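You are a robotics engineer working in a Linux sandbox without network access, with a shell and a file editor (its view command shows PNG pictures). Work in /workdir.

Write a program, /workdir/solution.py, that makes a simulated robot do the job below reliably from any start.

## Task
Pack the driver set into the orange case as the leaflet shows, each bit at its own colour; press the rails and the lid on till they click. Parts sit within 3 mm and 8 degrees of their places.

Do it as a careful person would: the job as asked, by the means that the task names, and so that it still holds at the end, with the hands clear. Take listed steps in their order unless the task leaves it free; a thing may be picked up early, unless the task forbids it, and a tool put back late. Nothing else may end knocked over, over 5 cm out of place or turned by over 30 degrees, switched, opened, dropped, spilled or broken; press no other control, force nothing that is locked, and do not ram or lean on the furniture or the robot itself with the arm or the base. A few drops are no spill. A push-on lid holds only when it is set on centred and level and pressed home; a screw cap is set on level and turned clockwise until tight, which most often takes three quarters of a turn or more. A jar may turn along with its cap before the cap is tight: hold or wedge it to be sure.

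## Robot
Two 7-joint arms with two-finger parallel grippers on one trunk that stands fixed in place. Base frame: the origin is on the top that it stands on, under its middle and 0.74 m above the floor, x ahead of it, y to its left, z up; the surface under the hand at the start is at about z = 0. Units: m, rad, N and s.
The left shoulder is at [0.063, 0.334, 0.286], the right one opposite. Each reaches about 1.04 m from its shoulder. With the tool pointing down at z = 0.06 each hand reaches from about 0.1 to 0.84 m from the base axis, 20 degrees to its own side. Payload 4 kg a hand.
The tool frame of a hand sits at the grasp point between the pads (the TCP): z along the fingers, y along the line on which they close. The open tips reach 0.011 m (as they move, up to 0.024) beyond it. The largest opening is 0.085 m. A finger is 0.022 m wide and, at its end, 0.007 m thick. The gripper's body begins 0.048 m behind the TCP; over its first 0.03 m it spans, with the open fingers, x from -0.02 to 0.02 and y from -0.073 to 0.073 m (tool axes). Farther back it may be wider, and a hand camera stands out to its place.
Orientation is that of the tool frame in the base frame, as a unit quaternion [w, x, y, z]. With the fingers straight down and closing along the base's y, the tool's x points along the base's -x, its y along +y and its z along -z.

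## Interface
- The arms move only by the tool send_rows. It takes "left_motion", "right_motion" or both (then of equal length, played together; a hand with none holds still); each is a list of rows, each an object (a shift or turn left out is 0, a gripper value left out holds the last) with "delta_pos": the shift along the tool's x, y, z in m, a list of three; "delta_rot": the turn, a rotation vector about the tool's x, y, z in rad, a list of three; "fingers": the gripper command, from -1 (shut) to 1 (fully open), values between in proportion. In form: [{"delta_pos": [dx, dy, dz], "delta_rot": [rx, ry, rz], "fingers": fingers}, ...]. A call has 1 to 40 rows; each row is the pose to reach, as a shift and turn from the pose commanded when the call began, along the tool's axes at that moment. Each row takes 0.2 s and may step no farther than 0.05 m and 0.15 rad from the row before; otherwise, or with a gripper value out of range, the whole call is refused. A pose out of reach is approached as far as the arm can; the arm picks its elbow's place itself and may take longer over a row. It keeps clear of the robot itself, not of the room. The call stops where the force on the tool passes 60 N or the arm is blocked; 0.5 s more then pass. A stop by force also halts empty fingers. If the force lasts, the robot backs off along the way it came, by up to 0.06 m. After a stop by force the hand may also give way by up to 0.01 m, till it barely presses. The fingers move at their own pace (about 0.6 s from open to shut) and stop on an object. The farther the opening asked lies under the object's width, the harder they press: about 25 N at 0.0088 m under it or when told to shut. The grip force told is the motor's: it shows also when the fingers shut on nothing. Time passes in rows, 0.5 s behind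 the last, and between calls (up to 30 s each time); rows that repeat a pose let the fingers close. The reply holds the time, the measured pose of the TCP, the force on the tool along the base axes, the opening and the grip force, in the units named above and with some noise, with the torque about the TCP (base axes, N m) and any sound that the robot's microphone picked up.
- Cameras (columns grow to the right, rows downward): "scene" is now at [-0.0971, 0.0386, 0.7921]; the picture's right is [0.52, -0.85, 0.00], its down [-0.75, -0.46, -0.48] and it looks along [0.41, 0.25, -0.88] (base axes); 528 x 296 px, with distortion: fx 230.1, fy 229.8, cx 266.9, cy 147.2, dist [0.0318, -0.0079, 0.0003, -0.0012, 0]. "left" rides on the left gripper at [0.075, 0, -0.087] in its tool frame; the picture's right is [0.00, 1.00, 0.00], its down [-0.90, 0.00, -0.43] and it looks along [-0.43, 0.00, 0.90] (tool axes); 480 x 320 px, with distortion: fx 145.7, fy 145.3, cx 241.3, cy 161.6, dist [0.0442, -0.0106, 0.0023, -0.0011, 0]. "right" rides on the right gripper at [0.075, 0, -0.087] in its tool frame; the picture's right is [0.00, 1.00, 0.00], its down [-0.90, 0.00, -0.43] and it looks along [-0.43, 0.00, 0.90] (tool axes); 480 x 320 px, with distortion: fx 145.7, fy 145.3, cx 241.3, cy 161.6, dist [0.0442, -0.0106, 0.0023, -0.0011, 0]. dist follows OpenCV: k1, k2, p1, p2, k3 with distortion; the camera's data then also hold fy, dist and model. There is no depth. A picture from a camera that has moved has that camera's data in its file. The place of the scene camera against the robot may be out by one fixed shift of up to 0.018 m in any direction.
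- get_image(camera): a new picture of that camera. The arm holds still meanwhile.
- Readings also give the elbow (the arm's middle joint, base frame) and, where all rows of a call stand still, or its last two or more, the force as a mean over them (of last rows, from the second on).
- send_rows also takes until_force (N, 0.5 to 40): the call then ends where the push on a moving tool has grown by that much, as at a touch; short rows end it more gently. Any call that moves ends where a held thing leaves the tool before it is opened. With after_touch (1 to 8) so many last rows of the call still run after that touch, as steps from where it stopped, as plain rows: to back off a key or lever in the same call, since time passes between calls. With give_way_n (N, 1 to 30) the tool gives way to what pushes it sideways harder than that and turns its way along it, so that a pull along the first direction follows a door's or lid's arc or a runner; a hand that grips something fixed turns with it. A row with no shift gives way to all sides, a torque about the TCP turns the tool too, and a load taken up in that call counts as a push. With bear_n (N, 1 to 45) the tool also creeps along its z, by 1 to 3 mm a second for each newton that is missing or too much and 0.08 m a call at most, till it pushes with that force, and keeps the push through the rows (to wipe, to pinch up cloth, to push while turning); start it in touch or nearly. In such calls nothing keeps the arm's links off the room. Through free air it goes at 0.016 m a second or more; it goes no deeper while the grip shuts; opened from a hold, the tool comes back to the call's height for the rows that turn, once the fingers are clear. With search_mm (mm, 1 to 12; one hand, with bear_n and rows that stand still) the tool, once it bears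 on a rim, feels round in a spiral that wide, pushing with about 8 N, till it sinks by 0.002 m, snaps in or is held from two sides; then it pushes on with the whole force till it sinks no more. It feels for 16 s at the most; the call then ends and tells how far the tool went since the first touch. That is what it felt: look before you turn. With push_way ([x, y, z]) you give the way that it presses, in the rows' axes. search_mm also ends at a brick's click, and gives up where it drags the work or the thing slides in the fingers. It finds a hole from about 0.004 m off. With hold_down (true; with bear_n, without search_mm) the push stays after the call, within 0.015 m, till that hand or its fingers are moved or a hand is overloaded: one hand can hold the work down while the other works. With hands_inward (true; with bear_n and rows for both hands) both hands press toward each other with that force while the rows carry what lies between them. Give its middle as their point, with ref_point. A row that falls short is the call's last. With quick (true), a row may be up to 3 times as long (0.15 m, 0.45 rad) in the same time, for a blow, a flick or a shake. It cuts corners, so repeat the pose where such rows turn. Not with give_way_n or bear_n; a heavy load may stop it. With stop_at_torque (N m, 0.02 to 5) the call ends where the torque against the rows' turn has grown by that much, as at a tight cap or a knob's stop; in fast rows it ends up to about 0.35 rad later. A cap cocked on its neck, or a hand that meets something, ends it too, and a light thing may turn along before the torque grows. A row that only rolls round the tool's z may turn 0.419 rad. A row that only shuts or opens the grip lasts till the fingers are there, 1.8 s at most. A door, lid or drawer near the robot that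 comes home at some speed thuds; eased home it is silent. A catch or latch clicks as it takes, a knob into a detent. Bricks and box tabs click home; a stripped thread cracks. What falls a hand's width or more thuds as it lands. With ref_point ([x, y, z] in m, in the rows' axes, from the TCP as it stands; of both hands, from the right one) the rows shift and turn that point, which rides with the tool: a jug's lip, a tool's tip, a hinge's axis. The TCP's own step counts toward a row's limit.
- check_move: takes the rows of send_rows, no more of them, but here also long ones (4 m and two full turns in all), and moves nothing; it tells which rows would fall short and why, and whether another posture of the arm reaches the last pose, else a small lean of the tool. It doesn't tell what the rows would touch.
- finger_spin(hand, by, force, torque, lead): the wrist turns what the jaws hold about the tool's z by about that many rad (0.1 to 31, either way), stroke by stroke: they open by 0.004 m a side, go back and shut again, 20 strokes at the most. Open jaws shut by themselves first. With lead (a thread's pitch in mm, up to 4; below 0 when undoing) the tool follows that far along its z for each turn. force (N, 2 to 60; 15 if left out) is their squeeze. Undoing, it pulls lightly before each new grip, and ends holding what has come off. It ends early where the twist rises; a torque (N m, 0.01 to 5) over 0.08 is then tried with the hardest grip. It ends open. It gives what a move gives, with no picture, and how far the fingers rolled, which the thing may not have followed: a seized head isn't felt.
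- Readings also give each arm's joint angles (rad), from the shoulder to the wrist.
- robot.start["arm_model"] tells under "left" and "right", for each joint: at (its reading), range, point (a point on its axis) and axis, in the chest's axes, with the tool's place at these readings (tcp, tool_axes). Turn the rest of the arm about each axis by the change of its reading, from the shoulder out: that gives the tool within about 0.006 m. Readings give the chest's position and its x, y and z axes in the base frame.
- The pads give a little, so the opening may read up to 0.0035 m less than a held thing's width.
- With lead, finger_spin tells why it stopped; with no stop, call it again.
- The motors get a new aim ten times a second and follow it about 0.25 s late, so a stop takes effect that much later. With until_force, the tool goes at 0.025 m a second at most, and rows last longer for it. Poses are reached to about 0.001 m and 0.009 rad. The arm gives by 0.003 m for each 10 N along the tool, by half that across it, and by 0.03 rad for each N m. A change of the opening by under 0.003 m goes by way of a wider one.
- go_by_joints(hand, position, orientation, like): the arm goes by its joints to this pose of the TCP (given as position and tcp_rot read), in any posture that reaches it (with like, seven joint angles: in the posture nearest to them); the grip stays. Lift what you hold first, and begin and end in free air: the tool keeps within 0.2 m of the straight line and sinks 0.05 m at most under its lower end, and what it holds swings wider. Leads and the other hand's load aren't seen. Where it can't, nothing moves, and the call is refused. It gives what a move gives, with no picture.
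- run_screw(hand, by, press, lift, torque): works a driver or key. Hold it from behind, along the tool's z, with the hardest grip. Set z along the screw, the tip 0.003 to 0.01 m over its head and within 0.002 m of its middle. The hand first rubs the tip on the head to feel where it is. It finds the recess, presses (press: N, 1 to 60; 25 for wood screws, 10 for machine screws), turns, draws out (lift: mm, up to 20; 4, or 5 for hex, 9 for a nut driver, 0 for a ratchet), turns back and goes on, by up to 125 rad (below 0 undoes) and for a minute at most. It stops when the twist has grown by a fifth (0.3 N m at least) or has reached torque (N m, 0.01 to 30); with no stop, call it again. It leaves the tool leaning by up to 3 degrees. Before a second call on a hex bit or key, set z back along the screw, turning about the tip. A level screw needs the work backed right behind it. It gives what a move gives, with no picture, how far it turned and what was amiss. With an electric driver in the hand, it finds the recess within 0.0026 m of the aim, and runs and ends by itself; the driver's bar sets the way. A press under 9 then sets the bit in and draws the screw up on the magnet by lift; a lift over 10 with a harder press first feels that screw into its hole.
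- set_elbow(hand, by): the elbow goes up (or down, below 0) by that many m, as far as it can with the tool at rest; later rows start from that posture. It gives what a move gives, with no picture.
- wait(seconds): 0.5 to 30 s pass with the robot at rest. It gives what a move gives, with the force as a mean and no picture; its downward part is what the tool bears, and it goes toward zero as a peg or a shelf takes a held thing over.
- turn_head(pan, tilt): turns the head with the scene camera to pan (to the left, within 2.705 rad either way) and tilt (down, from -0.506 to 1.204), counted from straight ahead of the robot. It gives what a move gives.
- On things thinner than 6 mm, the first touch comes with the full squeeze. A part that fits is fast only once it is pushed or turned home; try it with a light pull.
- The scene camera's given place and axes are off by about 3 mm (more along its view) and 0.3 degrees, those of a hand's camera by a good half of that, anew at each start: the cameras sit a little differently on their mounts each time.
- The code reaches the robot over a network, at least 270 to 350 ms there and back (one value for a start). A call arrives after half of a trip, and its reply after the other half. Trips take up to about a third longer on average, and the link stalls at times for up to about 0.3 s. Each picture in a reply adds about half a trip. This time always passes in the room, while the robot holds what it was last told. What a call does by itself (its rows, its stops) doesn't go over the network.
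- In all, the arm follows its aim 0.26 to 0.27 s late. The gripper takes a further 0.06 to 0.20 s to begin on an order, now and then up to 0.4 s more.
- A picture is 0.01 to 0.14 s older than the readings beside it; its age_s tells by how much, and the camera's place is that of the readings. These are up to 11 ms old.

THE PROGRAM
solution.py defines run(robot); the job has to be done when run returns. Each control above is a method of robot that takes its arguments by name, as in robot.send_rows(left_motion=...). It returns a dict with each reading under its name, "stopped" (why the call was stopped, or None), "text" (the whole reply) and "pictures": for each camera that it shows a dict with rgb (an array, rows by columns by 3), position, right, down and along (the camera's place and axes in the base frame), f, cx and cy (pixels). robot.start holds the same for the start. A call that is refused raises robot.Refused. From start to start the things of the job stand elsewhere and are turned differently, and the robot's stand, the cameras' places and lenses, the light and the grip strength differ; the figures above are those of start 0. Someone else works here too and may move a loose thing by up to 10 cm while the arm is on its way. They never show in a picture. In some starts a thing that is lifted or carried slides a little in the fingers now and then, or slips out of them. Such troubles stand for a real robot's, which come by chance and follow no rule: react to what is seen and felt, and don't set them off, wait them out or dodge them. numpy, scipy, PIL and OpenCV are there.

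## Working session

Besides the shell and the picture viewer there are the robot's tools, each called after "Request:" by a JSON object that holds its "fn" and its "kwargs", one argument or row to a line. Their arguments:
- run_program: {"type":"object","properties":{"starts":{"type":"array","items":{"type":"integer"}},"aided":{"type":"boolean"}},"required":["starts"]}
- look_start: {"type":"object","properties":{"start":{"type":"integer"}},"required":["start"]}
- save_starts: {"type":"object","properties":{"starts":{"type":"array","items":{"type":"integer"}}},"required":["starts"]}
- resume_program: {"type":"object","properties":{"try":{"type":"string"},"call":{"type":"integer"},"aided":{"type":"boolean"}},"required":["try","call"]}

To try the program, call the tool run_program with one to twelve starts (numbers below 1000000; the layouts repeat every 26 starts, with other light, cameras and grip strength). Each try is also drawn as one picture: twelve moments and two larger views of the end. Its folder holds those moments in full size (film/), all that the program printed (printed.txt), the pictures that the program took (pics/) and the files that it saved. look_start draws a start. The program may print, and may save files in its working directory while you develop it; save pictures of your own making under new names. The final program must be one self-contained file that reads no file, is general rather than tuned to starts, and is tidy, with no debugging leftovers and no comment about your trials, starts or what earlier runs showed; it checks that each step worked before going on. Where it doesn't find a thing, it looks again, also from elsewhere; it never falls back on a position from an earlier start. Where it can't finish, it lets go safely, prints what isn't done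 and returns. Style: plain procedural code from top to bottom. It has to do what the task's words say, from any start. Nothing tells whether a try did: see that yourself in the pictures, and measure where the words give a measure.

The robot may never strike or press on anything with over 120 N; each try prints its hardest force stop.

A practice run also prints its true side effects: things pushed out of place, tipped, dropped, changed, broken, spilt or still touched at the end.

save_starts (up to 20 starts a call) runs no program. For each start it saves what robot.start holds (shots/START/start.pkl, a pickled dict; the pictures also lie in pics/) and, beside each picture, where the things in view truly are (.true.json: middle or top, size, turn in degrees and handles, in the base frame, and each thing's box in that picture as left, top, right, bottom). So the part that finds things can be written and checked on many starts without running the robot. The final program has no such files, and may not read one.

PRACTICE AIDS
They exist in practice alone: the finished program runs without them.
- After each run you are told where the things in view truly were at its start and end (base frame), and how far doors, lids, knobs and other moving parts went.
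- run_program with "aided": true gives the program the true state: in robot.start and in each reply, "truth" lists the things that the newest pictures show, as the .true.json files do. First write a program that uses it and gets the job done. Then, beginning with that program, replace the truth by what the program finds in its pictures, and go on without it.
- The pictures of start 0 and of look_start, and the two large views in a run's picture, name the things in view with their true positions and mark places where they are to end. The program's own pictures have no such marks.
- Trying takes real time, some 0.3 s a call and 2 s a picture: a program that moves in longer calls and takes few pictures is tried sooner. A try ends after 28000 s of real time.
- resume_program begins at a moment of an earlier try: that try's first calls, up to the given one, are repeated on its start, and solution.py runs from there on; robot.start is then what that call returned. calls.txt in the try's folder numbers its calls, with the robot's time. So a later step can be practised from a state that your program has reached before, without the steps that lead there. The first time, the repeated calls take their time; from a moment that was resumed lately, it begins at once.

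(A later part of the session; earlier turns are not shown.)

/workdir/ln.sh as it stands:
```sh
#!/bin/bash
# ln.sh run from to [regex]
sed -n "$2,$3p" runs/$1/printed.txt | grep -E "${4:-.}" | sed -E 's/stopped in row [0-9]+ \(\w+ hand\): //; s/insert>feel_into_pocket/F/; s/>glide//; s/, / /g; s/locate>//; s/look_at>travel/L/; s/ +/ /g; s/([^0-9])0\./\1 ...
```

```bash
cd /workdir && python ev.py 032 260
```

```text
316
  203 ratchet: E(0,0) p OK 
  304 socket 8: ENone m-1.00 e? E(0,-90) p 
  348 socket 8: E(0,-30) p set E(0,0) p OK 
  436 socket 10: E(0,-180) m-0.18 e63/90 E(0,-90) p set E(0,-90) p set E(0,0) p OK 
  595 socket 12: ENone m-1.00 e? E(0,0) p OK 
  669 socket 14: ENone m-1.00 e? E(0,-45) p set E(0,0) p OK 
  1030 lid: E(0,0) m-0.09 e147/13 E(0,0) e17/13 p E(0,0) e? p set E(0,0) p OK 
  The set is packed and the lid is on.
317
  339 socket 17: E(0,0) p OK 
  447 orange: E(0,-75) p set E(0,-90) p refused set E(0,0) p OK 
  604 green: E(0,-90) p:s12 out:s12 set E(0,-90) p:yellow out:yellow set E(0,-90) p:s10 out:s10 set E(0,-90) p width E(0,-90) p:orange out:orange set E(0,-90) p touch E(0,-90) p E(0,-90) p set E(0,0) p:s10 E(0,0) p:s12 E(0,0) p:orange E(0,0) p:yellow E(0,-90) 
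  1066 blue: E(0,-90) p:s12 out:s12 set E(0,-90) p:green out:green set E(0,-90) p:s14 out:s14 set E(0,-90) p:yellow out:yellow set E(0,-90) p set E(0,0) p:s12 E(0,0) p:s14 E(0,0) p:yellow E(0,-90) p set E(0,0) p OK 
  1453 white: E(0,-90) p refused 
      if known['readings']['clock']>_LIMIT: raise TimeoutError 
  TimeoutError: dev limit
318
  482 green: E(0,-60) p:s14 out:s14 touch E(0,0) E(0,-60) p:s14 out:s14 touch E(0,0) E(0,-120) p:s14 out:s14 touch E(0,0) E(0,-60) p:s14 out:s14 touch E(0,0) E(0,-60) p:s14 out:s14 touch E(0,0) E(0,-60) p:s14 out:s14 touch E(0,0) E(0,-60) p:s14 out:s14 touch E
  921 blue: E(0,-75) p:extension out:extension set E(0,-75) p:s17 out:s17 touch set E(0,-75) p set E(0,0) p:s17 E(0,0) p:extension E(0,-90) p set E(0,0) p OK 
  1219 pink: E(0,-90) p:driver out:driver touch set E(0,-90) p touch E(0,-90) p touch E(0,-90) p p:ratchet out:ratchet set E(0,-90) p set E(0,0) p:ratchet E(0,0) p:driver E(0,-90) p set E(0,0) p OK 
      if known['readings']['clock']>_LIMIT: raise TimeoutError 
  TimeoutError: dev limit
319
  483 green: E(0,-120) e2/63 p:s14 out:s14 set E(0,-45) p set E(0,0) p:s14 E(0,-90) p set E(0,-90) p set E(0,0) p OK 
  686 blue: E(0,-90) p:s14 out:s14 set E(0,-90) p:s17 out:s17 set E(0,-90) p:green out:green set E(0,-90) p touch E(0,-90) p E(0,-90) p touch E(0,-90) p E(0,-90) p set E(0,0) p:s14 E(0,0) p:s17 E(0,0) p:green 
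  996 green: E(0,-90) p set E(0,-90) p set E(0,0) p OK 
  1186 purple: E(0,-90) p:s14 out:s14 touch E(0,0) E(0,-90) p:s14 out:s14 touch E(0,0) E(0,-90) p:s14 out:s14 touch E(0,0) E(0,-90) p:s14 out:s14 touch E(0,0) E(0,-90) p:s14 out:s14 touch E(0,0) E(0,-90) p:s14 out:s14 touch E(0,0) E(0,-90) p:s14 out:s14 
      if known['readings']['clock']>_LIMIT: raise TimeoutError 
  TimeoutError: dev limit
320
  275 socket 8: E(0,-75) p touch E(0,-90) p touch E(0,-90) p p:ratchet out:ratchet set ENone m-1.00 e? E(0,-90) e7/90 ENone m-1.00 e? E(0,-90) m-0.09 e372/90 E(0,-90) m-0.08 e344/90 E(0,-90) m-0.03 E(0,-90) m-0.01 ENone m-1.00 e? E(0,-180) m-0.05 e356/90 p set
      if known['readings']['clock']>_LIMIT: raise TimeoutError 
  TimeoutError: dev limit
321
  371 socket 8: E(0,-90) FAIL E(0,-90) FAIL p:s10 p:s12 p:s14 p:s17 
  508 socket 17: E(0,0) p OK 
  588 extension: E(0,-90) m-0.15 e232/90 E(0,-90) m-0.13 e247/90 E(0,-90) p set E(0,-90) p set E(0,0) p E(0,0) p OK 
  Not done: socket 8, lid.
322
  144 long rail: E(0,0) p touch OK 
  218 short rail: E(0,0) e4/12 p set E(0,0) p OK 
  303 ratchet: E(0,0) p set E(0,0) p OK 
  396 driver: E(0,0) p E(0,0) p touch set E(0,0) p OK 
  889 lid: ENone m-1.00 e? E(0,0) e? p set E(0,0) p OK 
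  The set is packed and the lid is on.
323
  242 socket 8: E(0,-180) m-0.14 e118/90 E(0,-90) p touch set E(0,-90) p set E(0,0) p OK 
  366 socket 10: ENone m-1.00 e? E(0,0) p OK 
  437 socket 12: ENone m-1.00 e? E(0,-90) p set E(0,-90) p refused set E(0,0) p OK 
  607 socket 17: E(0,0) p OK 
  711 orange: ENone m-1.00 e? E(0,-90) p set E(0,-90) p set E(0,0) p OK 
  998 lid: E(0,0) m-0.12 e195/9 E(0,0) e45/9 p E(0,0) e5/9 E(0,0) m-0.07 e? E(0,0) e5/9 E(0,0) e? p set E(0,0) p E(0,0) p OK 
  The set is packed and the lid is on.
324
  147 long rail: E(0,0) p set E(0,0) p OK 
  256 short rail: E(0,0) p set E(0,0) p OK 
  350 ratchet: E(0,0) p set E(0,0) p OK 
  436 driver: E(0,0) p OK 
  719 green: E(0,0) m-0.10 e4/32 FAIL E(0,0) m-0.10 e4/32 p touch E(0,0) m-0.09 e4/32 p touch E(0,0) m-0.09 e3/33 p touch E(0,0) m-0.07 e3/34 p E(0,0) m-0.08 e3/34 p touch p:blue p:purple p:white p:pink E(0,0) m-0.10 e3/34 p touch E(0,-90) m-0.07 e2/36 p set E
  1249 lid: ENone m-1.00 e? E(0,0) e? p set E(0,0) p OK 
  The set is packed and the lid is on.
325
  141 long rail: E(0,-180) m-0.03 e95/90 E(0,-180) m-0.03 e93/90 E(0,-180) m-0.15 e42/90 E(0,-180) m-0.04 E(-90,0) m-0.15 e55/90 ENone m-1.00 e? E(0,-180) m-0.08 e73/90 ENone m-1.00 e? FAIL E(0,-180) m-0.04 e94/90 E(0,-180) e94/90 E(0,-180) m-0.06 e96/90 E(0,-
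  562 short rail: ENone m-1.00 e? E(0,0) p set E(0,0) p OK 
  668 ratchet: E(0,0) p set E(0,0) p OK 
  761 driver: ENone m-1.00 e? E(0,0) e4/4 p set E(0,0) p OK 
      if known['readings']['clock']>_LIMIT: raise TimeoutError 
  TimeoutError: dev limit
326
  151 long rail: E(-90,0) e4/63 p set E(-90,0) p set E(0,-90) p set E(0,0) p OK 
  316 short rail: E(0,-180) p touch E(0,-180) p touch E(0,-180) p E(0,-180) p set E(0,-90) p set E(0,0) p OK 
  533 ratchet: E(0,0) p set E(0,0) p 
  605 ratchet: E(0,0) p OK 
  677 driver: E(0,0) p OK 
  933 orange: E(0,-90) m-0.11 e301/0 ENone m-1.00 e? E(0,0) p OK 
  1011 yellow: ENone m-1.00 e? E(0,-90) p:s12 out:s12 touch E(0,0) E(0,-90) p:s12 out:s12 touch E(0,0) E(0,-90) p:s12 out:s12 touch E(0,0) E(0,-90) p:s12 out:s12 touch E(0,0) E(0,-90) p:s12 out:s12 E(0,0) E(0,-90) p:s12 out:s12 touch E(0,0) E(0,-90) p:s12 out:
      if known['readings']['clock']>_LIMIT: raise TimeoutError 
  TimeoutError: dev limit
327
  164 short rail: E(0,-180) m-0.08 e334/0 E(0,-180) m-0.10 e294/0 E(0,0) p set E(0,0) p width E(0,0) p OK 
  363 socket 8: ENone m-1.00 e? E(0,0) p OK 
  445 socket 10: ENone m-1.00 e? E(0,-90) p set E(0,-90) p set E(0,0) p OK 
  566 socket 12: ENone m-1.00 e? E(0,-165) m-0.03 e2/180 E(0,-90) m-0.19 e760/180 FAIL E(0,-165) m-0.04 e2/180 p set E(0,0) m-0.08 p out:s12 E(0,-165) p touch E(0,-165) p touch E(0,-150) e4/180 p p:s10 out:s10 touch set E(0,0) p:s10 p:s14 
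  1032 socket 14: E(0,0) p OK 
  1091 socket 17: ENone m-1.00 e? E(0,-45) p set E(0,0) p OK 
  1188 extension: E(0,0) m-0.12 e250/90 FAIL ENone m-1.00 e? 
      if known['readings']['clock']>_LIMIT: raise TimeoutError 
  TimeoutError: dev limit
```

```bash
cd /workdir && cat dev.py vw.py && ls runs | tail -14
```

```text
import sys,glob,pickle,time,re
import cam
from cam import save,mont
for f in sorted(glob.glob('/workdir/src/s*.py')): exec(compile(open(f).read(),f,'exec'))
np.set_printoptions(precision=2,suppress=True,linewidth=200)
NM={'orange driver case':'case','eight millimetre socket':'socket 8','ten millimetre socket':'socket 10','twelve millimetre socket':'socket 12','fourteen millimetre socket':'socket 14','seventeen millimetre socket':'socket 17','extension bar':'extension','teal bit driver':'driver','long bit rail':'long rail','short bit rail':'short rail','clear case lid':'lid','long beech block':'block'}
def nm(n): return NM.get(n,n.replace(' collar bit',''))
def tp(t): return np.array([*t['centre'][:2],t['foot_top_z'][0],np.radians(t['yaw'])])
def vlog(run):
    out=[]
    for p in cam.log(run):
        v=make_view(p,p['hand']); t=p['tag'].split(':'); v['tag']=t[0]; v['name']=nm(t[-1]); v['truth']={nm(k):t for k,t in p['truth'].items()}; v['st']=p['st']; out.append(v)
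    return out
def u8(a): return np.clip(a,0,255).astype(np.uint8)
def pair(v,solids,pose,hx,hy,level,cell,ground=WOOD):
    pl=raster((-hx,-hy),(hx,hy),level,cell); a=u8(sample(v,to_world(pose,pl))[0]); b=u8(paint(solids,to_local(pose,v['eye']),pl,ground))
    e=cv2.Canny(b,30,60)>0; c=a.copy(); c[e]=c[e]//2+np.uint8([0,127,127]); return c[::-1]
def Lazy(v): return v
def at(v):
    "restore state at view v and give it its range"
    import copy; known.clear(); known.update(copy.deepcopy(v['state'])); known.setdefault('unfound',[])
    if 'range' not in v: v['range']=clear_range(v,0 if known['held'] else reading(v['camera'],'gripper_width'))
    return v
def rawlog(run):
    f=open(f'runs/{run}/out.pkl','rb'); L=[]
    while True:
        try: x=pickle.load(f)
        except Exception: return L
        if isinstance(x,list): return x
        L.append(x)
def plog(run):
    out=[]; L=rawlog(run)
    if run<'013':
        pos={int(m[1]):np.array(eval(m[2])) for m in re.finditer(r'# (\d+) \S+ [lr] \S+ (\[.*?\])',open(f'runs/{run}/printed.txt').read())}
        for h in('left','right'):
            b=np.median([pos[p['call']-1]-0.0302*p['down']-0.1108*p['along']-p['position'] for p in L if p['hand']==h and p['tag'] in('cal','survey')],0)
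            for p in L:
                if p['hand']==h: p['position']=p['position']+b
    H={h:np.zeros((50,50)) for h in('left','right','scene')}
    for p in L:
        v=make_view(p,p['hand'],H[p['hand']]); t=p['tag'].split(':'); v['tag']=t[0]; v['name']=t[-1]
        for k in ('truth','stack','call','poses','eye','axes','state','tool'):
            if k in p: v[k]=p[k]
        if 'state' in p and p['hand']!='scene': v=Lazy(v)
        out.append(v)
    return out
def setup(run):
    M,T=pickle.load(open('tmp/cal.pkl','rb'))[run]; V=[remount(v,M[v['camera']]) for v in plog(run)]
    sc=[v for v in V if v['tag']=='scene']; L=find_leaflets(sc); w=find_wall(sc,max(l[0] for l in L)+0.17)
    known.clear(); known.update(poses={},fixed=robot_boxes()+room_boxes(L,w),clutter=[],rests={},packed=[],held=None,failures=[],hand='left',fallen=set())
    for v in V:
        if v['camera']!='scene': v['range']=clear_range(v,0.03)
    return V,[v for v in V if v['tag']=='survey'],T,L,w
RUNS=list(pickle.load(open('tmp/cal.pkl','rb')))
def pmap(f,xs):
    import multiprocessing; cv2.setNumThreads(1)
    with multiprocessing.Pool(2) as p: return p.map(f,xs,1)
def falls(fn='tmp/f26.pkl'):
    F=pickle.load(open(fn,'rb'))
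    for f in F:
        for k in('re','old','close'):
            for v in f[k]: v['rgb']=np.float32(v['rgb'])
    return F
def use(f):
    import copy; known.clear(); known.update(copy.deepcopy(f['state']))
def crop(v,c,h=0.035,res=0.0005,label=''):
    c=np.array(c); im=u8(sample(v,raster(c[:2]-h,c[:2]+h-res/2,c[2],res))[0])[::-1].copy(); cv2.putText(im,label,(0,10),0,0.35,(255,255,255)); return im
import copy
class Fake: start=pickle.load(open('/workdir/shots/0/start.pkl','rb'))
OLD={"upright":(0,0),"tipped":(0,-90),"inverted":(0,-180),"on its left":(-90,0),"on its right":(90,0),"face down":(180,4),"face left":(-90,3),"face right":(90,3),"face half left":(-140,4),"face half right":(140,4)}
def load(s):
    known.clear(); known.update(copy.deepcopy(s)); known['robot']=Fake(); known['rests']={n:OLD.get(r,r) for n,r in known['rests'].items()}
    for k,x in dict(mirages={},misses=[],unfound=[],arms=list(SHOULDERS),bumps=0,case_view=None).items(): known.setdefault(k,x)
    if 'bench' not in known and 'case' in known['poses']: known['bench']=np.array([0.74,known['poses']['case'][1],0,0])
def at(v):
    load(v['state'])
    if 'range' not in v: v['range']=clear_range(v,0 if known['held'] else reading(v['camera'],'gripper_width'))
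    return v
def showplan(r): return r and (r[0],'pitch',[round(float(np.arcsin(-s['axes'][2,0])),2) for s in r[2:]],'cost',[round(float(s['cost']),2) for s in r[2:]],'open %.3f'%r[2]['opening'],r[2]['pose'],r[3]['pose'],r[2]['rest'],r[3]['rest'],'z %.4f'%r[2]['position'][2])
def incase():
    D=pickle.load(open('tmp/in.pkl','rb'))
    for d in D:
        for v in d['views']: v['rgb']=np.float32(v['rgb'])
    return D
from dev import *
# vw.py run:pic ... -> tmp/a.png
ims=[]; C={}
for a in sys.argv[1:]:
    r,ks=a.split(':')
    if r not in C: C[r]=rawlog(r)
    for k in ks.split(','):
        im=np.array(C[r][int(k)]['rgb'])[:210].copy(); cv2.putText(im,k,(2,12),0,0.4,(255,255,255)); ims.append(im)
save('tmp/a.png',mont(ims,2))
030_start209
031_start209
032_start316
032_start317
032_start318
032_start319
032_start320
032_start321
032_start322
032_start323
032_start324
032_start325
032_start326
032_start327
```

```bash
cd /workdir && W=200 ./ln.sh 032_start318 482 560 'PLAN|pick|examine \||again' | head -30; echo; W=200 ./ln.sh 032_start319 1186 1260 'PLAN|pick|examine \||again' | head -20; echo;  W=200 ./ln.sh 032_start326 1011 1100 'PLAN|pick|examine \||again' | head -20
```

```text
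M examine | green | None 1 pic 95 margin -1.00 None 
M examine | green | (0 -60) 5 pic 97 margin .25 [.4177 .1505 .0205 2.2878] err -.2 -.6 .6 tilt 60
PLAN green None
PLAN green None
PLAN socket 14 ('left' 'pitch' [-.3 -.3] 'cost' [1.5 .6] 'lift' [.06 .04] ([.3913 .1593 .01 9.4562]) ([ .3118 -.0196 . 3.1416]) (0 0) (0 0))
The socket 14 has to be packed again.
389 pick>travel l 960.5 [.3992 .1601 .1111] [.6 .1 .2] .0301 
390 pick l 961.7 [.3996 .1598 .1109] [-.2 .5 -.1] .0248 
391 pick pic 102
M pick>still_there | socket 14 | (0 0) pic 102 score .87 shift 1.1 err .1 -.4 -.0 -.0 tilt 0
392 pick l 965.9 [.3999 .1599 .0547] [-.7 .1 1.1] .0248 touch
393 pick l 967.3 [.4002 .1596 .1118] [-.3 -.2 .9] .0248 
M examine | socket 14 | (0 0) 5 pic 103 margin .44 [.3917 .1586 .01 4.7438] err -.3 -.4 -.5 tilt 0
M examine | green | (0 -60) 5 pic 109 margin .29 [.4179 .1505 .0206 2.2913] err -.1 -.6 .7 tilt 60
PLAN green None
PLAN green None
PLAN socket 14 ('left' 'pitch' [.3 .3] 'cost' [1.5 .6] 'lift' [.06 .04] ([.3917 .1589 .01 6.053 ]) ([ .3118 -.0196 . 5.7596]) (0 0) (0 0))
The socket 14 has to be packed again.
417 pick>travel l 1060.3 [.3884 .1592 .1112] [1.0 -.6 .6] .0299 
418 pick l 1061.6 [.3884 .1595 .1113] [.9 -.7 .0] .0247 
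419 pick pic 114
M pick>still_there | socket 14 | (0 0) pic 114 score .68 shift .4 err -.6 -.4 -.0 -.0 tilt 0
420 pick l 1065.8 [.3884 .1593 .056] [.1 -.1 1.6] .0247 touch
421 pick l 1067.2 [.3885 .1595 .1109] [.8 -1.1 .3] .0247 
M examine | socket 14 | (0 0) 5 pic 115 margin .45 [.3917 .1586 .01 4.7441] err -.3 -.4 -.5 tilt 0

M examine | purple | None 1 pic 255 margin -1.00 None 
M examine | purple | (0 -90) 5 pic 257 margin .41 [.4003 .2494 .02 5.1067] err .3 .4 .0 tilt 90
PLAN purple None
PLAN purple None
PLAN socket 14 ('left' 'pitch' [.3 .3] 'cost' [1.5 .6] 'lift' [.08 .04] ([.3815 .2445 .01 6.237 ]) ([.3526 .0047 . . ]) (0 0) (0 0))
The socket 14 has to be packed again.
963 pick>travel l 2733.8 [.3777 .2448 .1312] [.9 -.7 -.3] .0301 
964 pick l 2735.1 [.3778 .2447 .1314] [.3 .1 .4] .025 
965 pick pic 262
M pick>still_there | socket 14 | (0 0) pic 262 score .68 shift .5 err -.3 -.0 .0 .0 tilt 0
966 pick l 2740.0 [.378 .2441 .0556] [-.8 .4 .2] .025 touch
967 pick l 2741.7 [.3786 .2452 .1311] [-.1 -.3 .6] .025 
M examine | socket 14 | (0 0) 5 pic 263 margin .42 [.3816 .245 .01 4.928 ] err -.4 .0 -.5 tilt 0
M examine | purple | (0 -90) 5 pic 269 margin .39 [.4003 .2497 .02 5.1091] err .3 .7 .0 tilt 90
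PLAN purple None
PLAN purple None
PLAN socket 14 ('left' 'pitch' [-.3 -.3] 'cost' [1.5 .6] 'lift' [.08 .04] ([.3811 .2447 .01 9.6414]) ([.2527 .0252 . 2.618 ]) (0 0) (0 0))
The socket 14 has to be packed again.
999 pick>travel l 2859.7 [.3733 .2427 .131] [.9 .8 -.4] .0298 
1000 pick l 2861.0 [.3733 .2427 .1309] [-.4 -1.2 -.1] .0246 

M examine | yellow | (0 -90) 1 pic 220 margin -.19 [ .4425 -.0842 . 4.0867] 
M examine | yellow | None 5 pic 220 margin -1.00 None 
M examine | yellow | (0 -90) 5 pic 226 margin .32 [.3946 .2531 .02 8.1659] err -.4 .1 -.0 tilt 90
PLAN yellow None
PLAN yellow None
PLAN socket 12 ('left' 'pitch' [.3 .3] 'cost' [1.48 .6] 'lift' [.06 .04] ([.3772 .2585 .01 6.0454]) ([.2526 .0549 . . ]) (0 0) (0 0))
The socket 12 has to be packed again.
848 pick>travel l 2612.1 [.3737 .259 .1111] [-.3 .1 .2] .0302 
849 pick l 2613.6 [.3737 .259 .1113] [-.1 -.4 -.1] .0222 
850 pick pic 231
M pick>still_there | socket 12 | (0 0) pic 231 score .76 shift .6 err .4 -.0 -.0 .0 tilt 0
851 pick l 2617.9 [.374 .259 .0562] [.6 .4 .9] .0222 touch
852 pick l 2619.5 [.3743 .2583 .1114] [-.3 -.5 .3] .0222 
M examine | socket 12 | (0 0) 5 pic 232 margin .40 [.3774 .2592 .01 . ] err .4 .2 -.5 tilt 0
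M examine | yellow | (0 -90) 5 pic 238 margin .32 [.3947 .2531 .02 1.883 ] err -.3 .1 -.0 tilt 90
PLAN yellow None
PLAN yellow None
PLAN socket 12 ('right' 'pitch' [.3 .3] 'cost' [1.48 .6] 'lift' [.06 .04] ([.3772 .2585 .01 6.0452]) ([ .3323 -.0055 . .5236]) (0 0) (0 0))
The socket 12 has to be packed again.
884 pick>travel>park l 2738.7 [.3935 .5123 .2188] [.3 -.3 -.2] .03 
```

```bash
cd /workdir && cat src/s3_motion.py
```

```text
# ---------------------------------------------------------------- the arms and the room

SHOULDERS = {"left": np.array([0.06, 0.33, 0.286]), "right": np.array([0.06, -0.33, 0.286])}
UPPER_ARM, FOREARM, WRIST_TO_TCP = 0.4208, 0.3143, 0.3095
TCP_TO_TIP = 0.024
LOOKING_GAP = 0.03  # the fingers' opening for views that are compared with each other
MOST_BUMPS = 4  # after so many blocked moves the map of the room is no longer trusted
CAMERA_IN_TOOL = np.array([0.075, 0, -0.087])
CAMERA_AXES = np.array([(0, 1, 0), (-0.9026, 0, -0.4305), (-0.4305, 0, 0.9026)])  # right, down, along
UP = np.array([0, 0, 1.0])
BENCH_BOX = (-UP, np.eye(3), (2, 2, 1), 0)

# What is known during a run: the robot, its last readings, the poses of the things, and so on.
known = {}


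def tool_axes(yaw, pitch=0.0):
    """Fingers down, the hand's camera looking along yaw; pitch swings the fingertips that way."""
    c, s = np.cos(pitch), np.sin(pitch)
    return about_z(yaw) @ np.array([[-c, 0, s], [0, 1, 0], [-s, 0, -c]])


def joints_for(hand, position, axes):
    """The joint angles of the elbow-up posture at a tool pose, or None if it is out of reach."""
    wrist = position - WRIST_TO_TCP * axes[:, 2] - SHOULDERS[hand]
    span = np.linalg.norm(wrist)
    if not 0.25 < span < 0.728 or np.hypot(*wrist[:2]) < 0.12:
        return None
    azimuth = np.arctan2(wrist[1], wrist[0])
    elbow = np.arccos((span ** 2 - UPPER_ARM ** 2 - FOREARM ** 2) / (2 * UPPER_ARM * FOREARM))
    shoulder = np.arccos(wrist[2] / span) - np.arctan2(FOREARM * np.sin(elbow), UPPER_ARM + FOREARM * np.cos(elbow))
    c, s = np.cos(shoulder + elbow), np.sin(shoulder + elbow)
    rest = np.array([[c, 0, -s], [0, 1, 0], [s, 0, c]]) @ about_z(-azimuth) @ axes * (-1, -1, 1)
    side = np.sign(SHOULDERS[hand][1])
    joints = np.array([-side * azimuth, shoulder, 0, elbow, side * np.arctan2(rest[1, 2], rest[0, 2]),
                       np.arccos(np.clip(rest[2, 2], -1, 1)), side * np.arctan2(rest[2, 1], -rest[2, 0])])
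    return joints if (abs(joints) < (2.3, 2.1, 1, 2.52, 2.0, 2.0, 2.92)).all() else None


def arm_at(hand, joints):
    """The tool's position and axes, and the places of the seven joints, at these joint angles."""
    model = known["robot"].start["arm_model"][hand]
    turn, shift, places = np.eye(3), np.array(known["readings"]["chest position"]), []
    for axis, point, angle in zip(np.array(model["axis"]), np.array(model["point"]), joints - model["at"]):
        places.append(turn @ point + shift)
        step = cv2.Rodrigues(axis * angle)[0]
        shift, turn = shift + turn @ (point - step @ point), turn @ step
    return turn @ model["tcp"] + shift, turn @ np.transpose(model["tool_axes"]), np.array(places)


def hand_balls(opening):
    """The hand as balls (x, y, z, radius) in the tool frame."""
    pad = opening / 2
    side = np.array([(0.0075, pad + 0.0035, 0.0205, 0.0035), (-0.0075, pad + 0.0035, 0.0205, 0.0035),
                     (0.005, pad + 0.006, 0.008, 0.006), (-0.005, pad + 0.006, 0.008, 0.006),
                     (0, pad + 0.011, -0.012, 0.015), (0, 0.6 * pad + 0.028, -0.035, 0.018),
                     (0, 0.2 * pad + 0.046, -0.06, 0.021), (0, 0.02, -0.07, 0.023), (0.06, 0.026, -0.152, 0.028)])
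    middle = [(0, 0, -0.115, 0.045), (-0.035, 0, -0.1, 0.023), (0.08, 0, -0.1, 0.024), (0.05, 0, -0.11, 0.025),
              (0, 0, -0.18, 0.048), (0, 0, -0.24, 0.048), (0, 0, -0.31, 0.055)]
    return np.vstack([side, side * (1, -1, 1, 1), middle])


def box_around(pose, corners):
    """A box as (centre, axes, half sizes, rounding) round corners given in the pose's frame."""
    low, high = corners.min(0), corners.max(0)
    return to_world(pose, (low + high) / 2), about_z(pose[3]), (high - low) / 2, 0.0


def ball_boxes(position, axes, balls):
    return [(position + axes @ ball[:3], np.eye(3), np.zeros(3), ball[3]) for ball in balls]


def robot_boxes():
    """The camera mast, the arms' columns and a hand that is out of use."""
    pieces = [((0, 0, 0.01), (0.03, 0.03, 0), 0.025), ((-0.01, 0, 0.07), (0.06, 0.02, 0.05), 0.012),
              ((-0.07, 0, 0.45), (0.05, 0, 0.35), 0.03)]
    for hand, (x, y, z) in SHOULDERS.items():
        pieces += [((x, y, z / 2), (0, 0, z / 2), 0.05), ((x, y, z), (0, 0, 0.05), 0.072)]
        pieces += [(reading(hand, "position") + 0.2 * UP, (0, 0, 0.15), 0.1)] * (hand not in known["arms"])
    return [(centre, np.eye(3), halves, rounding) for centre, halves, rounding in pieces]


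def room_boxes(leaflets, wall):
    boxes = [box_around(wall, np.array([(0, -2, -1), (1, 2, 2)]))]
    for pose in leaflets:
        lean = about_z(pose[3]) @ Rotation.from_euler("y", LEAFLET_LEAN).as_matrix()
        boxes += [(pose[:3] + lean @ (0.08, 0, 0.16), lean, (0.08, 0.21, 0.162), 0.004)]
    return boxes


def boxes_of(name):
    slender = name in ("lid", "extension", "ratchet", "driver") or name in BIT_COLOURS and name in known["strayed"]
    pieces = [[solid] for solid in shape_of(name)] if slender else [shape_of(name)]
    return [box_around(known["poses"][name], corners_of(piece)) for piece in pieces]


def thing_boxes(*but):
    """Boxes round the things of the job, except the named ones."""
    return [box for name in known["poses"] if name not in but for box in boxes_of(name)]


def stacked(boxes):
    return [np.array(column, float) for column in zip(*boxes)]


def obstacles(*but, also=()):
    return stacked([*known["fixed"], *known["clutter"], *thing_boxes(*but), *also])


def distances(boxes, points):
    """How far each point is from the nearest box."""
    centres, axes, halves, roundings = boxes
    out = abs(np.einsum("pbi,bij->pbj", points[:, None] - centres, axes)) - halves
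    return (np.linalg.norm(np.maximum(out, 0), axis=2) + np.minimum(out.max(2), 0) - roundings).min(1)


def clearance(boxes, position, axes, balls):
    """The least room round the hand; the fingers themselves may come right down to the bench."""
    centres = position + balls[:, :3] @ axes.T
    over_bench = (centres[:, 2] - balls[:, 3])[balls[:, 3] > 0.016]
    return min((distances(boxes, centres) - balls[:, 3]).min(), over_bench.min())


# ---------------------------------------------------------------- moving


def note(reply, hand=None):
    """Keep the readings, and which catches hold: a snap or a pop comes from the one nearest to the moving hand."""
    known["readings"].update(reply)
    heard = " ".join(line for line in reply["text"].splitlines() if line.startswith("heard"))
    for sound in re.findall("snap|pop", heard):
        catches = [name for name in CATCHES if name in (*known["packed"], known["held"])
                   and (name in known["caught"]) == (sound == "pop")]
        if hand and catches:
            gaps = [place_of(name, known["poses"]["case"])[:3] - reading(hand, "position") for name in catches]
            known["caught"] ^= {catches[np.linalg.norm(gaps, axis=1).argmin()]}
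    return reply


def reading(hand, what):
    return np.array(known["readings"][f"{hand}_{what}"], float)


def tool_pose(hand):
    return reading(hand, "position"), Rotation.from_quat(np.roll(reading(hand, "tcp_rot"), -1)).as_matrix()


def glide(hand, position=None, axes=None, opening=None, step=0.02, hold=0, **options):
    """Move the tool along a straight line, set the fingers' opening, and stay for `hold` more rows."""
    start, frame = known["aims"][hand]
    position, axes = start if position is None else position, frame if axes is None else axes
    way, turn = position - start, Rotation.from_matrix(frame.T @ axes).as_rotvec()
    count = min(40, 1 + int(max(np.linalg.norm(way) / step, np.linalg.norm(turn) / 0.1)))
    shares = np.minimum(np.arange(1, count + hold + 1) / count, 1)
    rows = [{"delta_pos": list(way @ frame * share), "delta_rot": list(turn * share)} for share in shares]
    if opening is not None:
        rows[0]["fingers"] = float(np.clip(opening / 0.0425 - 1, -1, 1))
    stopped = note(known["robot"].send_rows(**{f"{hand}_motion": rows}, **options), hand)["stopped"]
    if stopped and "row's line" not in stopped:
        position, axes = tool_pose(hand)
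    elif stopped:
        position = start + way * ((reading(hand, "position") - start) @ way) / (way @ way + 1e-12)
    elif "bear_n" in options:
        position = reading(hand, "position")
    known["aims"][hand] = position, axes
    return not stopped


def swing(hand, position, axes, joints):
    """Move by the joints, in pieces whose arcs keep near the straight line; tells whether the tool got there."""
    robot, halfway = known["robot"], (reading(hand, "joint angles") + joints) / 2
    start, middle = reading(hand, "position"), arm_at(hand, halfway)[:2]
    if np.linalg.norm(middle[0] - (start + position) / 2) > 0.12 or middle[0][2] < min(start[2], position[2]) - 0.025:
        return swing(hand, *middle, halfway) and swing(hand, position, axes, joints)
    reply = note(robot.go_by_joints(hand=hand, position=list(position), like=list(joints),
                                    orientation=list(np.roll(Rotation.from_matrix(axes).as_quat(), 1))), hand)
    known["aims"][hand] = tool_pose(hand) if reply["stopped"] else (position, axes)
    known["bumps"] += bool(reply["stopped"]) and "left the tool" not in reply["stopped"]
    return not reply["stopped"]


def forearm_room(hand, joints, boxes):
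    places = arm_at(hand, joints)[2]
    return distances(boxes, np.linspace(places[3], places[5], 6)).min() - 0.055


def swing_is_clear(hand, start, end, boxes, balls, ends):
    """Whether hand and forearm keep their distance between two postures; near the ends of the way less will do."""
    for share in np.linspace(0, 1, 4 + int(abs(end - start)[:6].max() / 0.03 + abs(end - start)[6] / 0.15))[1:]:
        joints = start + share * (end - start)
        position, axes, _ = arm_at(hand, joints)
        wanted = np.min([rooms - 0.004 + 0.1 * np.linalg.norm(position - point) for point, rooms in ends], 0)
        rooms = clearance(boxes, position, axes, balls), forearm_room(hand, joints, boxes)
        if (rooms < np.minimum(wanted, 0.02)).any():
            return False
    return True


def raised(hand, position, axes, by):
    """A tool pose higher up, drawn toward the shoulder where the arm would not reach it."""
    wrist = position + by * UP - WRIST_TO_TCP * axes[:, 2] - SHOULDERS[hand]
    spare = 1 - np.sqrt(max(0.72 ** 2 - wrist[2] ** 2, 0)) / np.hypot(*wrist[:2])
    return position + by * UP - max(spare, 0) * wrist * (1, 1, 0), axes


def other_hand(hand):
    return "left" if hand == "right" else "right"


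def park(hand, also=()):
    """Swing an arm that is in use out to its own side."""
    side = np.sign(SHOULDERS[hand][1])
    position = np.array([0.06, 0.68 * side, 0.32])
    parked = hand not in known["arms"] or np.linalg.norm(reading(hand, "position") - position) < 0.02
    return parked or route(hand, position, tool_axes(-side * np.pi / 2), also)


def route(hand, position, axes, also=()):
    """Take the hand, and what it holds, to a pose by the lowest way that has room."""
    boxes = obstacles(known["held"], also=[BENCH_BOX, *also])
    balls = np.vstack([hand_balls(reading(hand, "gripper_width")), known["load"]])
    here, start, end = tool_pose(hand), reading(hand, "joint angles"), joints_for(hand, position, axes)
    ends = [(pose[0], np.array([clearance(boxes, *pose, balls), forearm_room(hand, joints, boxes)]))
            for pose, joints in ((here, start), ((position, axes), end))]
    ways = [[]]
    for by in (0.04, 0.08, 0.14, 0.22, 0.3):
        first, last = raised(hand, *here, by), raised(hand, position, axes, by)
        ways += [[first], [last], [first, last]]
        for yaw in (2.0, np.pi, -2.0):
            middle = SHOULDERS[hand] * (1, 0.6, 0) + (0.26, 0, 0.14 + by), tool_axes(yaw)
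            ways += [[middle], [first, middle, last]]
    for way in ways:
        stops = way + [(position, axes)]
        postures = [reading(hand, "joint angles")] + [joints_for(hand, *stop) for stop in stops]
        if all(posture is not None for posture in postures) and all(
                swing_is_clear(hand, a, b, boxes, balls, ends) for a, b in zip(postures, postures[1:])):
            with contextlib.suppress(known["robot"].Refused):
                return all(swing(hand, *stop, posture) for stop, posture in zip(stops, postures[1:]))
    return False


def travel(hand, position, axes):
    """Like route, after the other arm has got out of the way."""
    known["hand"] = hand
    return known["bumps"] < MOST_BUMPS and park(other_hand(hand)) and route(hand, position, axes)


def effort(hand, joints):
    """A small cost for changing hands and for turning the joints far."""
    return 0.4 * (hand != known["hand"]) + 0.05 * abs(joints - reading(hand, "joint angles")).max()


# ---------------------------------------------------------------- looking


def clear_range(view, gap):
    """How deep a hand camera sees in each direction, past its fingers and up to the fixed things."""
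    rays = raster((-1.8, -1.3), (1.81, 1.31), 1, 0.02)
    x, y = abs(rays[..., 0]), rays[..., 1]
    depth = np.where((y < 0.06 + 0.5 * np.maximum(x - 0.6, 0)) | ((y < 0.3) & (x < (gap / 2 - 0.003) / 0.135)), 9.0, 0)
    for centre, axes, half, rounding in known["fixed"]:
        start, way = (view["eye"] - centre) @ axes, rays @ view["axes"] @ axes + 1e-12
        faces = [(side * np.add(half, 0.9 * rounding) - start) / way for side in (-1, 1)]
        enters, leaves = np.minimum(*faces).max(-1), np.maximum(*faces).min(-1)
        depth = np.where((0 < enters) & (enters < leaves), np.minimum(depth, enters + 0.025), depth)
    return depth


def snap(camera):
    """A new view. A hand camera's reported place is first brought in line with the hand's own readings."""
    picture = known["robot"].get_image(camera=camera)["pictures"][camera]
    view = make_view(picture, camera, known["hues"].setdefault(camera, np.zeros((50, 50))))
    if camera == "scene":
        return view
    position, axes = tool_pose(camera)
    known["biases"][camera].append(np.r_[position + axes @ CAMERA_IN_TOOL - view["eye"],
                                         Rotation.from_matrix(axes @ CAMERA_AXES.T @ view["axes"]).as_rotvec()])
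    bias = np.median(known["biases"][camera], 0)
    view.update(eye=view["eye"] + bias[:3], axes=Rotation.from_rotvec(bias[3:]).apply(view["axes"]))
    view["range"] = clear_range(view, 0 if known["held"] else reading(camera, "gripper_width"))
    view["tool"] = known["aims"][camera]
    return remount(view, known["mounts"][camera])


def look_at(point, distance, hand=None, yaw=None, slant=0.08):
    """A hand camera's view of a point from as steeply above as there is room for; hand and yaw are wishes."""
    boxes, screens = obstacles(known["held"]), stacked(known["fixed"] + thing_boxes(known["held"]))
    options = []
    for arm, turn, pitch, tip, aside in itertools.product(
            [known["hand"]] if known["held"] else known["arms"], np.arange(-5, 7) * np.pi / 6,
            (0, -0.3, 0.3, -0.6, 0.6), (slant, 0.3), (0, -0.3, 0.3)):
        axes = tool_axes(turn + (yaw or 0), pitch)
        sight = axes @ (-tip, aside, 1) / np.linalg.norm((tip, aside, 1))
        position = point - distance * sight - axes @ CAMERA_IN_TOOL
        position = position - sight * max(0.105 - position[2], 0) / -sight[2]
        joints = joints_for(arm, position, axes)
        if joints is not None:
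            cost = 2.5 * np.arccos(-sight[2]) + 2 * abs(pitch) + effort(arm, joints)
            cost += (hand not in (None, arm)) * 3 + (yaw is not None) * 0.9 * abs(turn)
            options.append((cost, arm, position, axes, sight))
    for _, arm, position, axes, sight in sorted(options, key=lambda option: option[0]):
        balls = np.vstack([hand_balls(reading(arm, "gripper_width")), known["load"]])
        line_of_sight = point - np.linspace(0.08, distance, 8)[:, None] * sight
        if clearance(boxes, position, axes, balls) > 0.015 and distances(screens, line_of_sight).min() > 0.01:
            if travel(arm, position, axes):
                return snap(arm)
    return None
```

```bash
cd /workdir && W=200 ./ln.sh 032_start321 365 425 'PLAN|pick|examine \||again|new|drag|PACK|DROP' | head -30; echo; W=200 ./ln.sh 032_start320 270 1400 'PLAN|pick.*touch|examine \|.*5 pic|again|new|drag|PACK|DROP|slipped' | head -50
```

```text
DROP socket 8 at [.4273 .4408 .0874]
M examine | socket 8 | None 1 pic 83 margin -1.00 None 
M new [[.42 .493]] [.419 .495 .006]
M examine | socket 8 | (0 -90) 5 pic 85 margin .05 [.4191 .4962 . 4.8487] err .1 1.2 .5 tilt 90
PLAN socket 8 None
PLAN socket 8 None
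PACK socket 8 | False -50.5 12.8 -11.0 yaw 0 tilt 90 clicks 2 t 986.6 call 316
M examine | socket 8 | (0 -180) 1 pic 90 margin .13 [.4267 .5093 . . ] err 7.7 14.3 7.5 tilt 90
M examine | socket 8 | (0 -90) 5 pic 90 margin .08 [.4195 .4961 . 4.8342] err .5 1.1 .5 tilt 90
PLAN socket 8 None
PLAN socket 8 None
PACK socket 8 | False -50.5 12.8 -11.0 yaw 0 tilt 90 clicks 2 t 1047.6 call 330
PLAN socket 10 ('left' 'pitch' [-.0 -.0] 'cost' [.0 .0] 'lift' [.04 .04] ([ .4929 -.1201 . .4204]) ([.4055 .4182 .01 7.8307]) (0 0) (0 0))
334 pick>travel l 1090.4 [.4929 -.1198 .0765] [-.1 -.6 -.5] .0299 
335 pick l 1092.0 [.4931 -.1199 .0757] [.4 .0 -.2] .0268 
336 pick pic 96
M pick>still_there | socket 10 | (0 0) pic 96 score .62 shift .6 err .5 .2 .0 -.0 tilt 0
337 pick l 1095.4 [.4923 -.1203 .0357] [-.1 .1 -.2] .0268 
338 pick l 1096.7 [.4924 -.1203 .036] [.5 -1.3 .0] .0146 

DROP socket 8 at [.3823 .2227 .1236]
The socket 8 has slipped out of the fingers.
M new [[.352 .204]] [.365 .199 .034]
M examine | socket 8 | (0 -75) 5 pic 62 margin .03 [.3632 .2003 .0264 6.0465] err -1.8 1.3 2.2 tilt 89
PLAN socket 8 None
PLAN socket 8 ('right' 'pitch' [-.15 .11] 'cost' [1.18 .22] 'lift' [.04 .04] ([.3632 .2003 .0264 6.0465]) ([ .5142 -.136 . 5.236 ]) (0 -75) (0 -90))
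244 pick r 734.7 [.3634 .201 .0616] [.4 .1 1.4] .0253 touch
M examine | socket 8 | (0 -90) 5 pic 68 margin .04 [.365 .1995 .0292 6.0852] err .0 .5 1.7 tilt 89
PLAN socket 8 None
PLAN socket 8 ('right' 'pitch' [-.0 -.0] 'cost' [.86 .0] 'lift' [.04 .04] ([.365 .1995 .0292 6.0852]) ([ .5142 -.136 . 5.236 ]) (0 -90) (0 -90))
259 pick r 784.8 [.3647 .1998 .0606] [-.1 .8 1.0] .0253 touch
M examine | socket 8 | (0 -90) 5 pic 74 margin .05 [.3649 .1996 .0286 6.1122] err -.1 .6 1.1 tilt 89
PLAN socket 8 None
PLAN socket 8 ('left' 'pitch' [-.0 -.0] 'cost' [.9 .0] 'lift' [.04 .04] ([.3649 .1996 .0286 6.1122]) ([.255 .0253 . 5.236 ]) (0 -90) (0 -90))
PLAN ratchet ('right' 'pitch' [-.0 -.0] 'cost' [.46 .0] 'lift' [.06 .04] ([.365 .1669 .014 4.7035]) ([ .534 -.1761 . 3.6652]) (0 0) (0 0))
The ratchet has to be packed again.
M examine | socket 8 | None 5 pic 80 margin -1.00 None 
M new [[.134 .033]] False
M new [[.572 -.143]] [.563 -.159 .02]
M examine | socket 8 | (0 -90) 5 pic 88 margin -.00 [ .5551 -.1635 .0062 3.7042] err -7.9 -4.5 -7.3 tilt 90
M new [[.191 .148]] [.563 -.159 .02]
M examine | socket 8 | None 5 pic 94 margin -1.00 None 
M new [] False
M new [[.551 .246]] [.563 -.159 .02]
M examine | socket 8 | (0 -90) 5 pic 101 margin -.09 [.5299 .2135 . 7.8491] err -33.1 372.5 -13.5 tilt 90
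M new [[.569 -.163]] [.563 -.159 .02]
M examine | socket 8 | (0 -90) 5 pic 111 margin -.03 [ .5638 -.1579 .0149 5.0133] err .8 1.1 1.4 tilt 90
M new [] [.563 -.159 .02]
M new [] False
M new [] False
M new [] False
M new [[.556 -.164] [.588 -.148]] [.563 -.159 .02]
M examine | socket 8 | (0 -90) 5 pic 121 margin -.01 [ .5637 -.1579 .0149 5.1564] err .7 1.1 1.4 tilt 90
M examine | socket 8 | None 5 pic 126 margin -1.00 None 
M new [] False
M new [] False
M new [[.552 -.166] [.58 -.144]] [.563 -.159 .02]
M new [] False
M new [] False
M new [] False
M new [[.381 -.531]] False
M examine | socket 8 | (0 -180) 5 pic 138 margin -.05 [ .3788 -.515 . . ] err -184.2 -356.0 -6.5 tilt 90
M new [] False
PLAN socket 8 ('left' 'pitch' [-.0 -.0] 'cost' [.66 .0] 'lift' [.04 .04] ([ .3205 -.0109 . 1.5951]) ([.4007 .2426 .01 7.8451]) (0 0) (0 0))
M examine | ratchet | (0 0) 5 pic 152 margin .34 [ .5339 -.1758 . 3.6633] err -.2 .1 .0 tilt 0
PLAN ratchet ('right' 'pitch' [-.0 -.0] 'cost' [.0 .0] 'lift' [.04 .06] ([ .5339 -.1758 . 3.6633]) ([.3649 .1672 .014 4.7063]) (0 0) (0 0))
PACK ratchet | True .0 .0 .0 yaw -1 tilt 0 clicks 2 t 1736.3 call 599
M new [] [.365 .2 .034]
M new [] False
M new [[.388 .008]] [.365 .2 .034]
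```

```bash
cd /workdir && export OMP_NUM_THREADS=1 && python vw.py 032_start321:85 032_start320:62,88,138 032_start325:46 032_start327:150 && W=200 ./ln.sh 032_start320 700 1400 'PLAN|examine \|.*5 pic|again|drag|PACK|DROP|slipped' | head -30; grep -n "pick>glide" runs/032_start320/printed.txt | sed -n '30,50p' | cut -c1-150
```

```text
PACK ratchet | True .0 .0 .0 yaw -1 tilt 0 clicks 2 t 1736.3 call 599
M examine | socket 8 | None 5 pic 167 margin -1.00 None 
M examine | socket 8 | (0 -90) 5 pic 177 margin -.10 [.5302 .2285 . 4.6908] err 165.2 28.5 -27.5 tilt 89
M examine | socket 8 | (0 -180) 5 pic 187 margin -.11 [ .3804 -.515 . . ] err 15.4 -715.0 -20.5 tilt 89
PLAN socket 8 ('left' 'pitch' [-.0 -.0] 'cost' [.68 .0] 'lift' [.04 .04] ([ .32 -.0112 . 1.4366]) ([.4007 .2424 .01 4.7033]) (0 0) (0 0))
M examine | socket 8 | None 5 pic 212 margin -1.00 None 
M examine | socket 8 | (0 -180) 5 pic 226 margin -.04 [ .3794 -.5154 . . ] 
PLAN socket 8 ('right' 'pitch' [-.0 -.0] 'cost' [.65 .0] 'lift' [.04 .04] ([ .3196 -.0109 . 3.0754]) ([.4007 .2427 .01 4.7058]) (0 0) (0 0))
M examine | socket 8 | None 5 pic 249 margin -1.00 None 
M examine | socket 8 | None 5 pic 258 margin -1.00 None 
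M examine | socket 8 | (0 -180) 5 pic 263 margin -.09 [.5227 .2323 . . ] err 157.7 32.3 -20.5 tilt 89
M examine | socket 8 | (0 -90) 5 pic 268 margin -.09 [.5297 .1942 . 4.6929] err 164.7 -5.8 -27.5 tilt 89
PLAN socket 8 ('right' 'pitch' [-.0 -.0] 'cost' [.66 .0] 'lift' [.04 .04] ([ .3197 -.0112 . 3.1148]) ([.4007 .2427 .01 4.7058]) (0 0) (0 0))
M examine | socket 8 | None 5 pic 297 margin -1.00 None 
324:# 260 pick>glide r 786.1 [0.3643, 0.1989, 0.0947] [0.2, -0.2, -0.5] 0.0253 
341:# 272 pick>glide r 824.2 [0.3649, 0.1269, 0.1055] [-0.5, 0.6, 0.0] 0.0253 
344:# 274 pick>glide r 828.3 [0.3641, 0.1267, 0.0454] [0.4, -0.8, 0.3] 0.0253 
345:# 275 pick>glide r 829.8 [0.3642, 0.1267, 0.0462] [0.6, -0.2, 0.3] 0.015 
346:# 276 pick>glide r 832.1 [0.3643, 0.1271, 0.1063] [-0.9, 0.6, -1.7] 0.015 
584:# 486 pick>glide l 1495.8 [0.3212, -0.0111, 0.0757] [-0.3, 0.0, 0.9] 0.0251 
587:# 488 pick>glide l 1499.1 [0.3203, -0.0109, 0.0349] [-0.4, 0.4, -0.5] 0.0251 
588:# 489 pick>glide l 1500.4 [0.3206, -0.011, 0.0353] [-0.1, -0.3, -0.3] 0.0151 
589:# 490 pick>glide l 1502.3 [0.3209, -0.0114, 0.0763] [0.0, -0.3, -0.7] 0.0151 
688:# 585 pick>glide r 1701.2 [0.5344, -0.1753, 0.0698] [0.3, -0.2, -0.2] 0.0257 
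691:# 587 pick>glide r 1704.4 [0.5339, -0.1758, 0.0298] [-0.2, -0.3, 0.2] 0.0257 
692:# 588 pick>glide r 1705.9 [0.5339, -0.1758, 0.0303] [1.9, -0.7, 0.4] 0.0137 
693:# 589 pick>glide r 1707.8 [0.5336, -0.1759, 0.0708] [1.0, 0.0, -0.3] 0.0137 
867:# 735 pick>glide l 2059.7 [0.3207, -0.0115, 0.0756] [0.8, -0.5, -0.3] 0.0248 
870:# 737 pick>glide l 2062.8 [0.3201, -0.0113, 0.0359] [0.4, 0.4, 0.2] 0.0248 
871:# 738 pick>glide l 2064.1 [0.3201, -0.0113, 0.0361] [-0.2, 0.1, -0.2] 0.0146 
872:# 739 pick>glide l 2066.0 [0.3202, -0.0109, 0.0765] [0.8, 0.3, -0.8] 0.0146 
1093:# 935 pick>glide r 2489.6 [0.3198, -0.0109, 0.0761] [0.4, -0.3, -0.1] 0.0248 
1269:# 1087 pick>glide r 2884.3 [0.3199, -0.0107, 0.0757] [0.0, 0.1, -0.5] 0.0248 
1272:# 1090 pick>glide r 2888.1 [0.3197, -0.0116, 0.0356] [0.0, -0.1, 0.6] 0.0248 
1273:# 1091 pick>glide r 2889.3 [0.3199, -0.0114, 0.0361] [0.3, -0.6, 0.2] 0.015 
```

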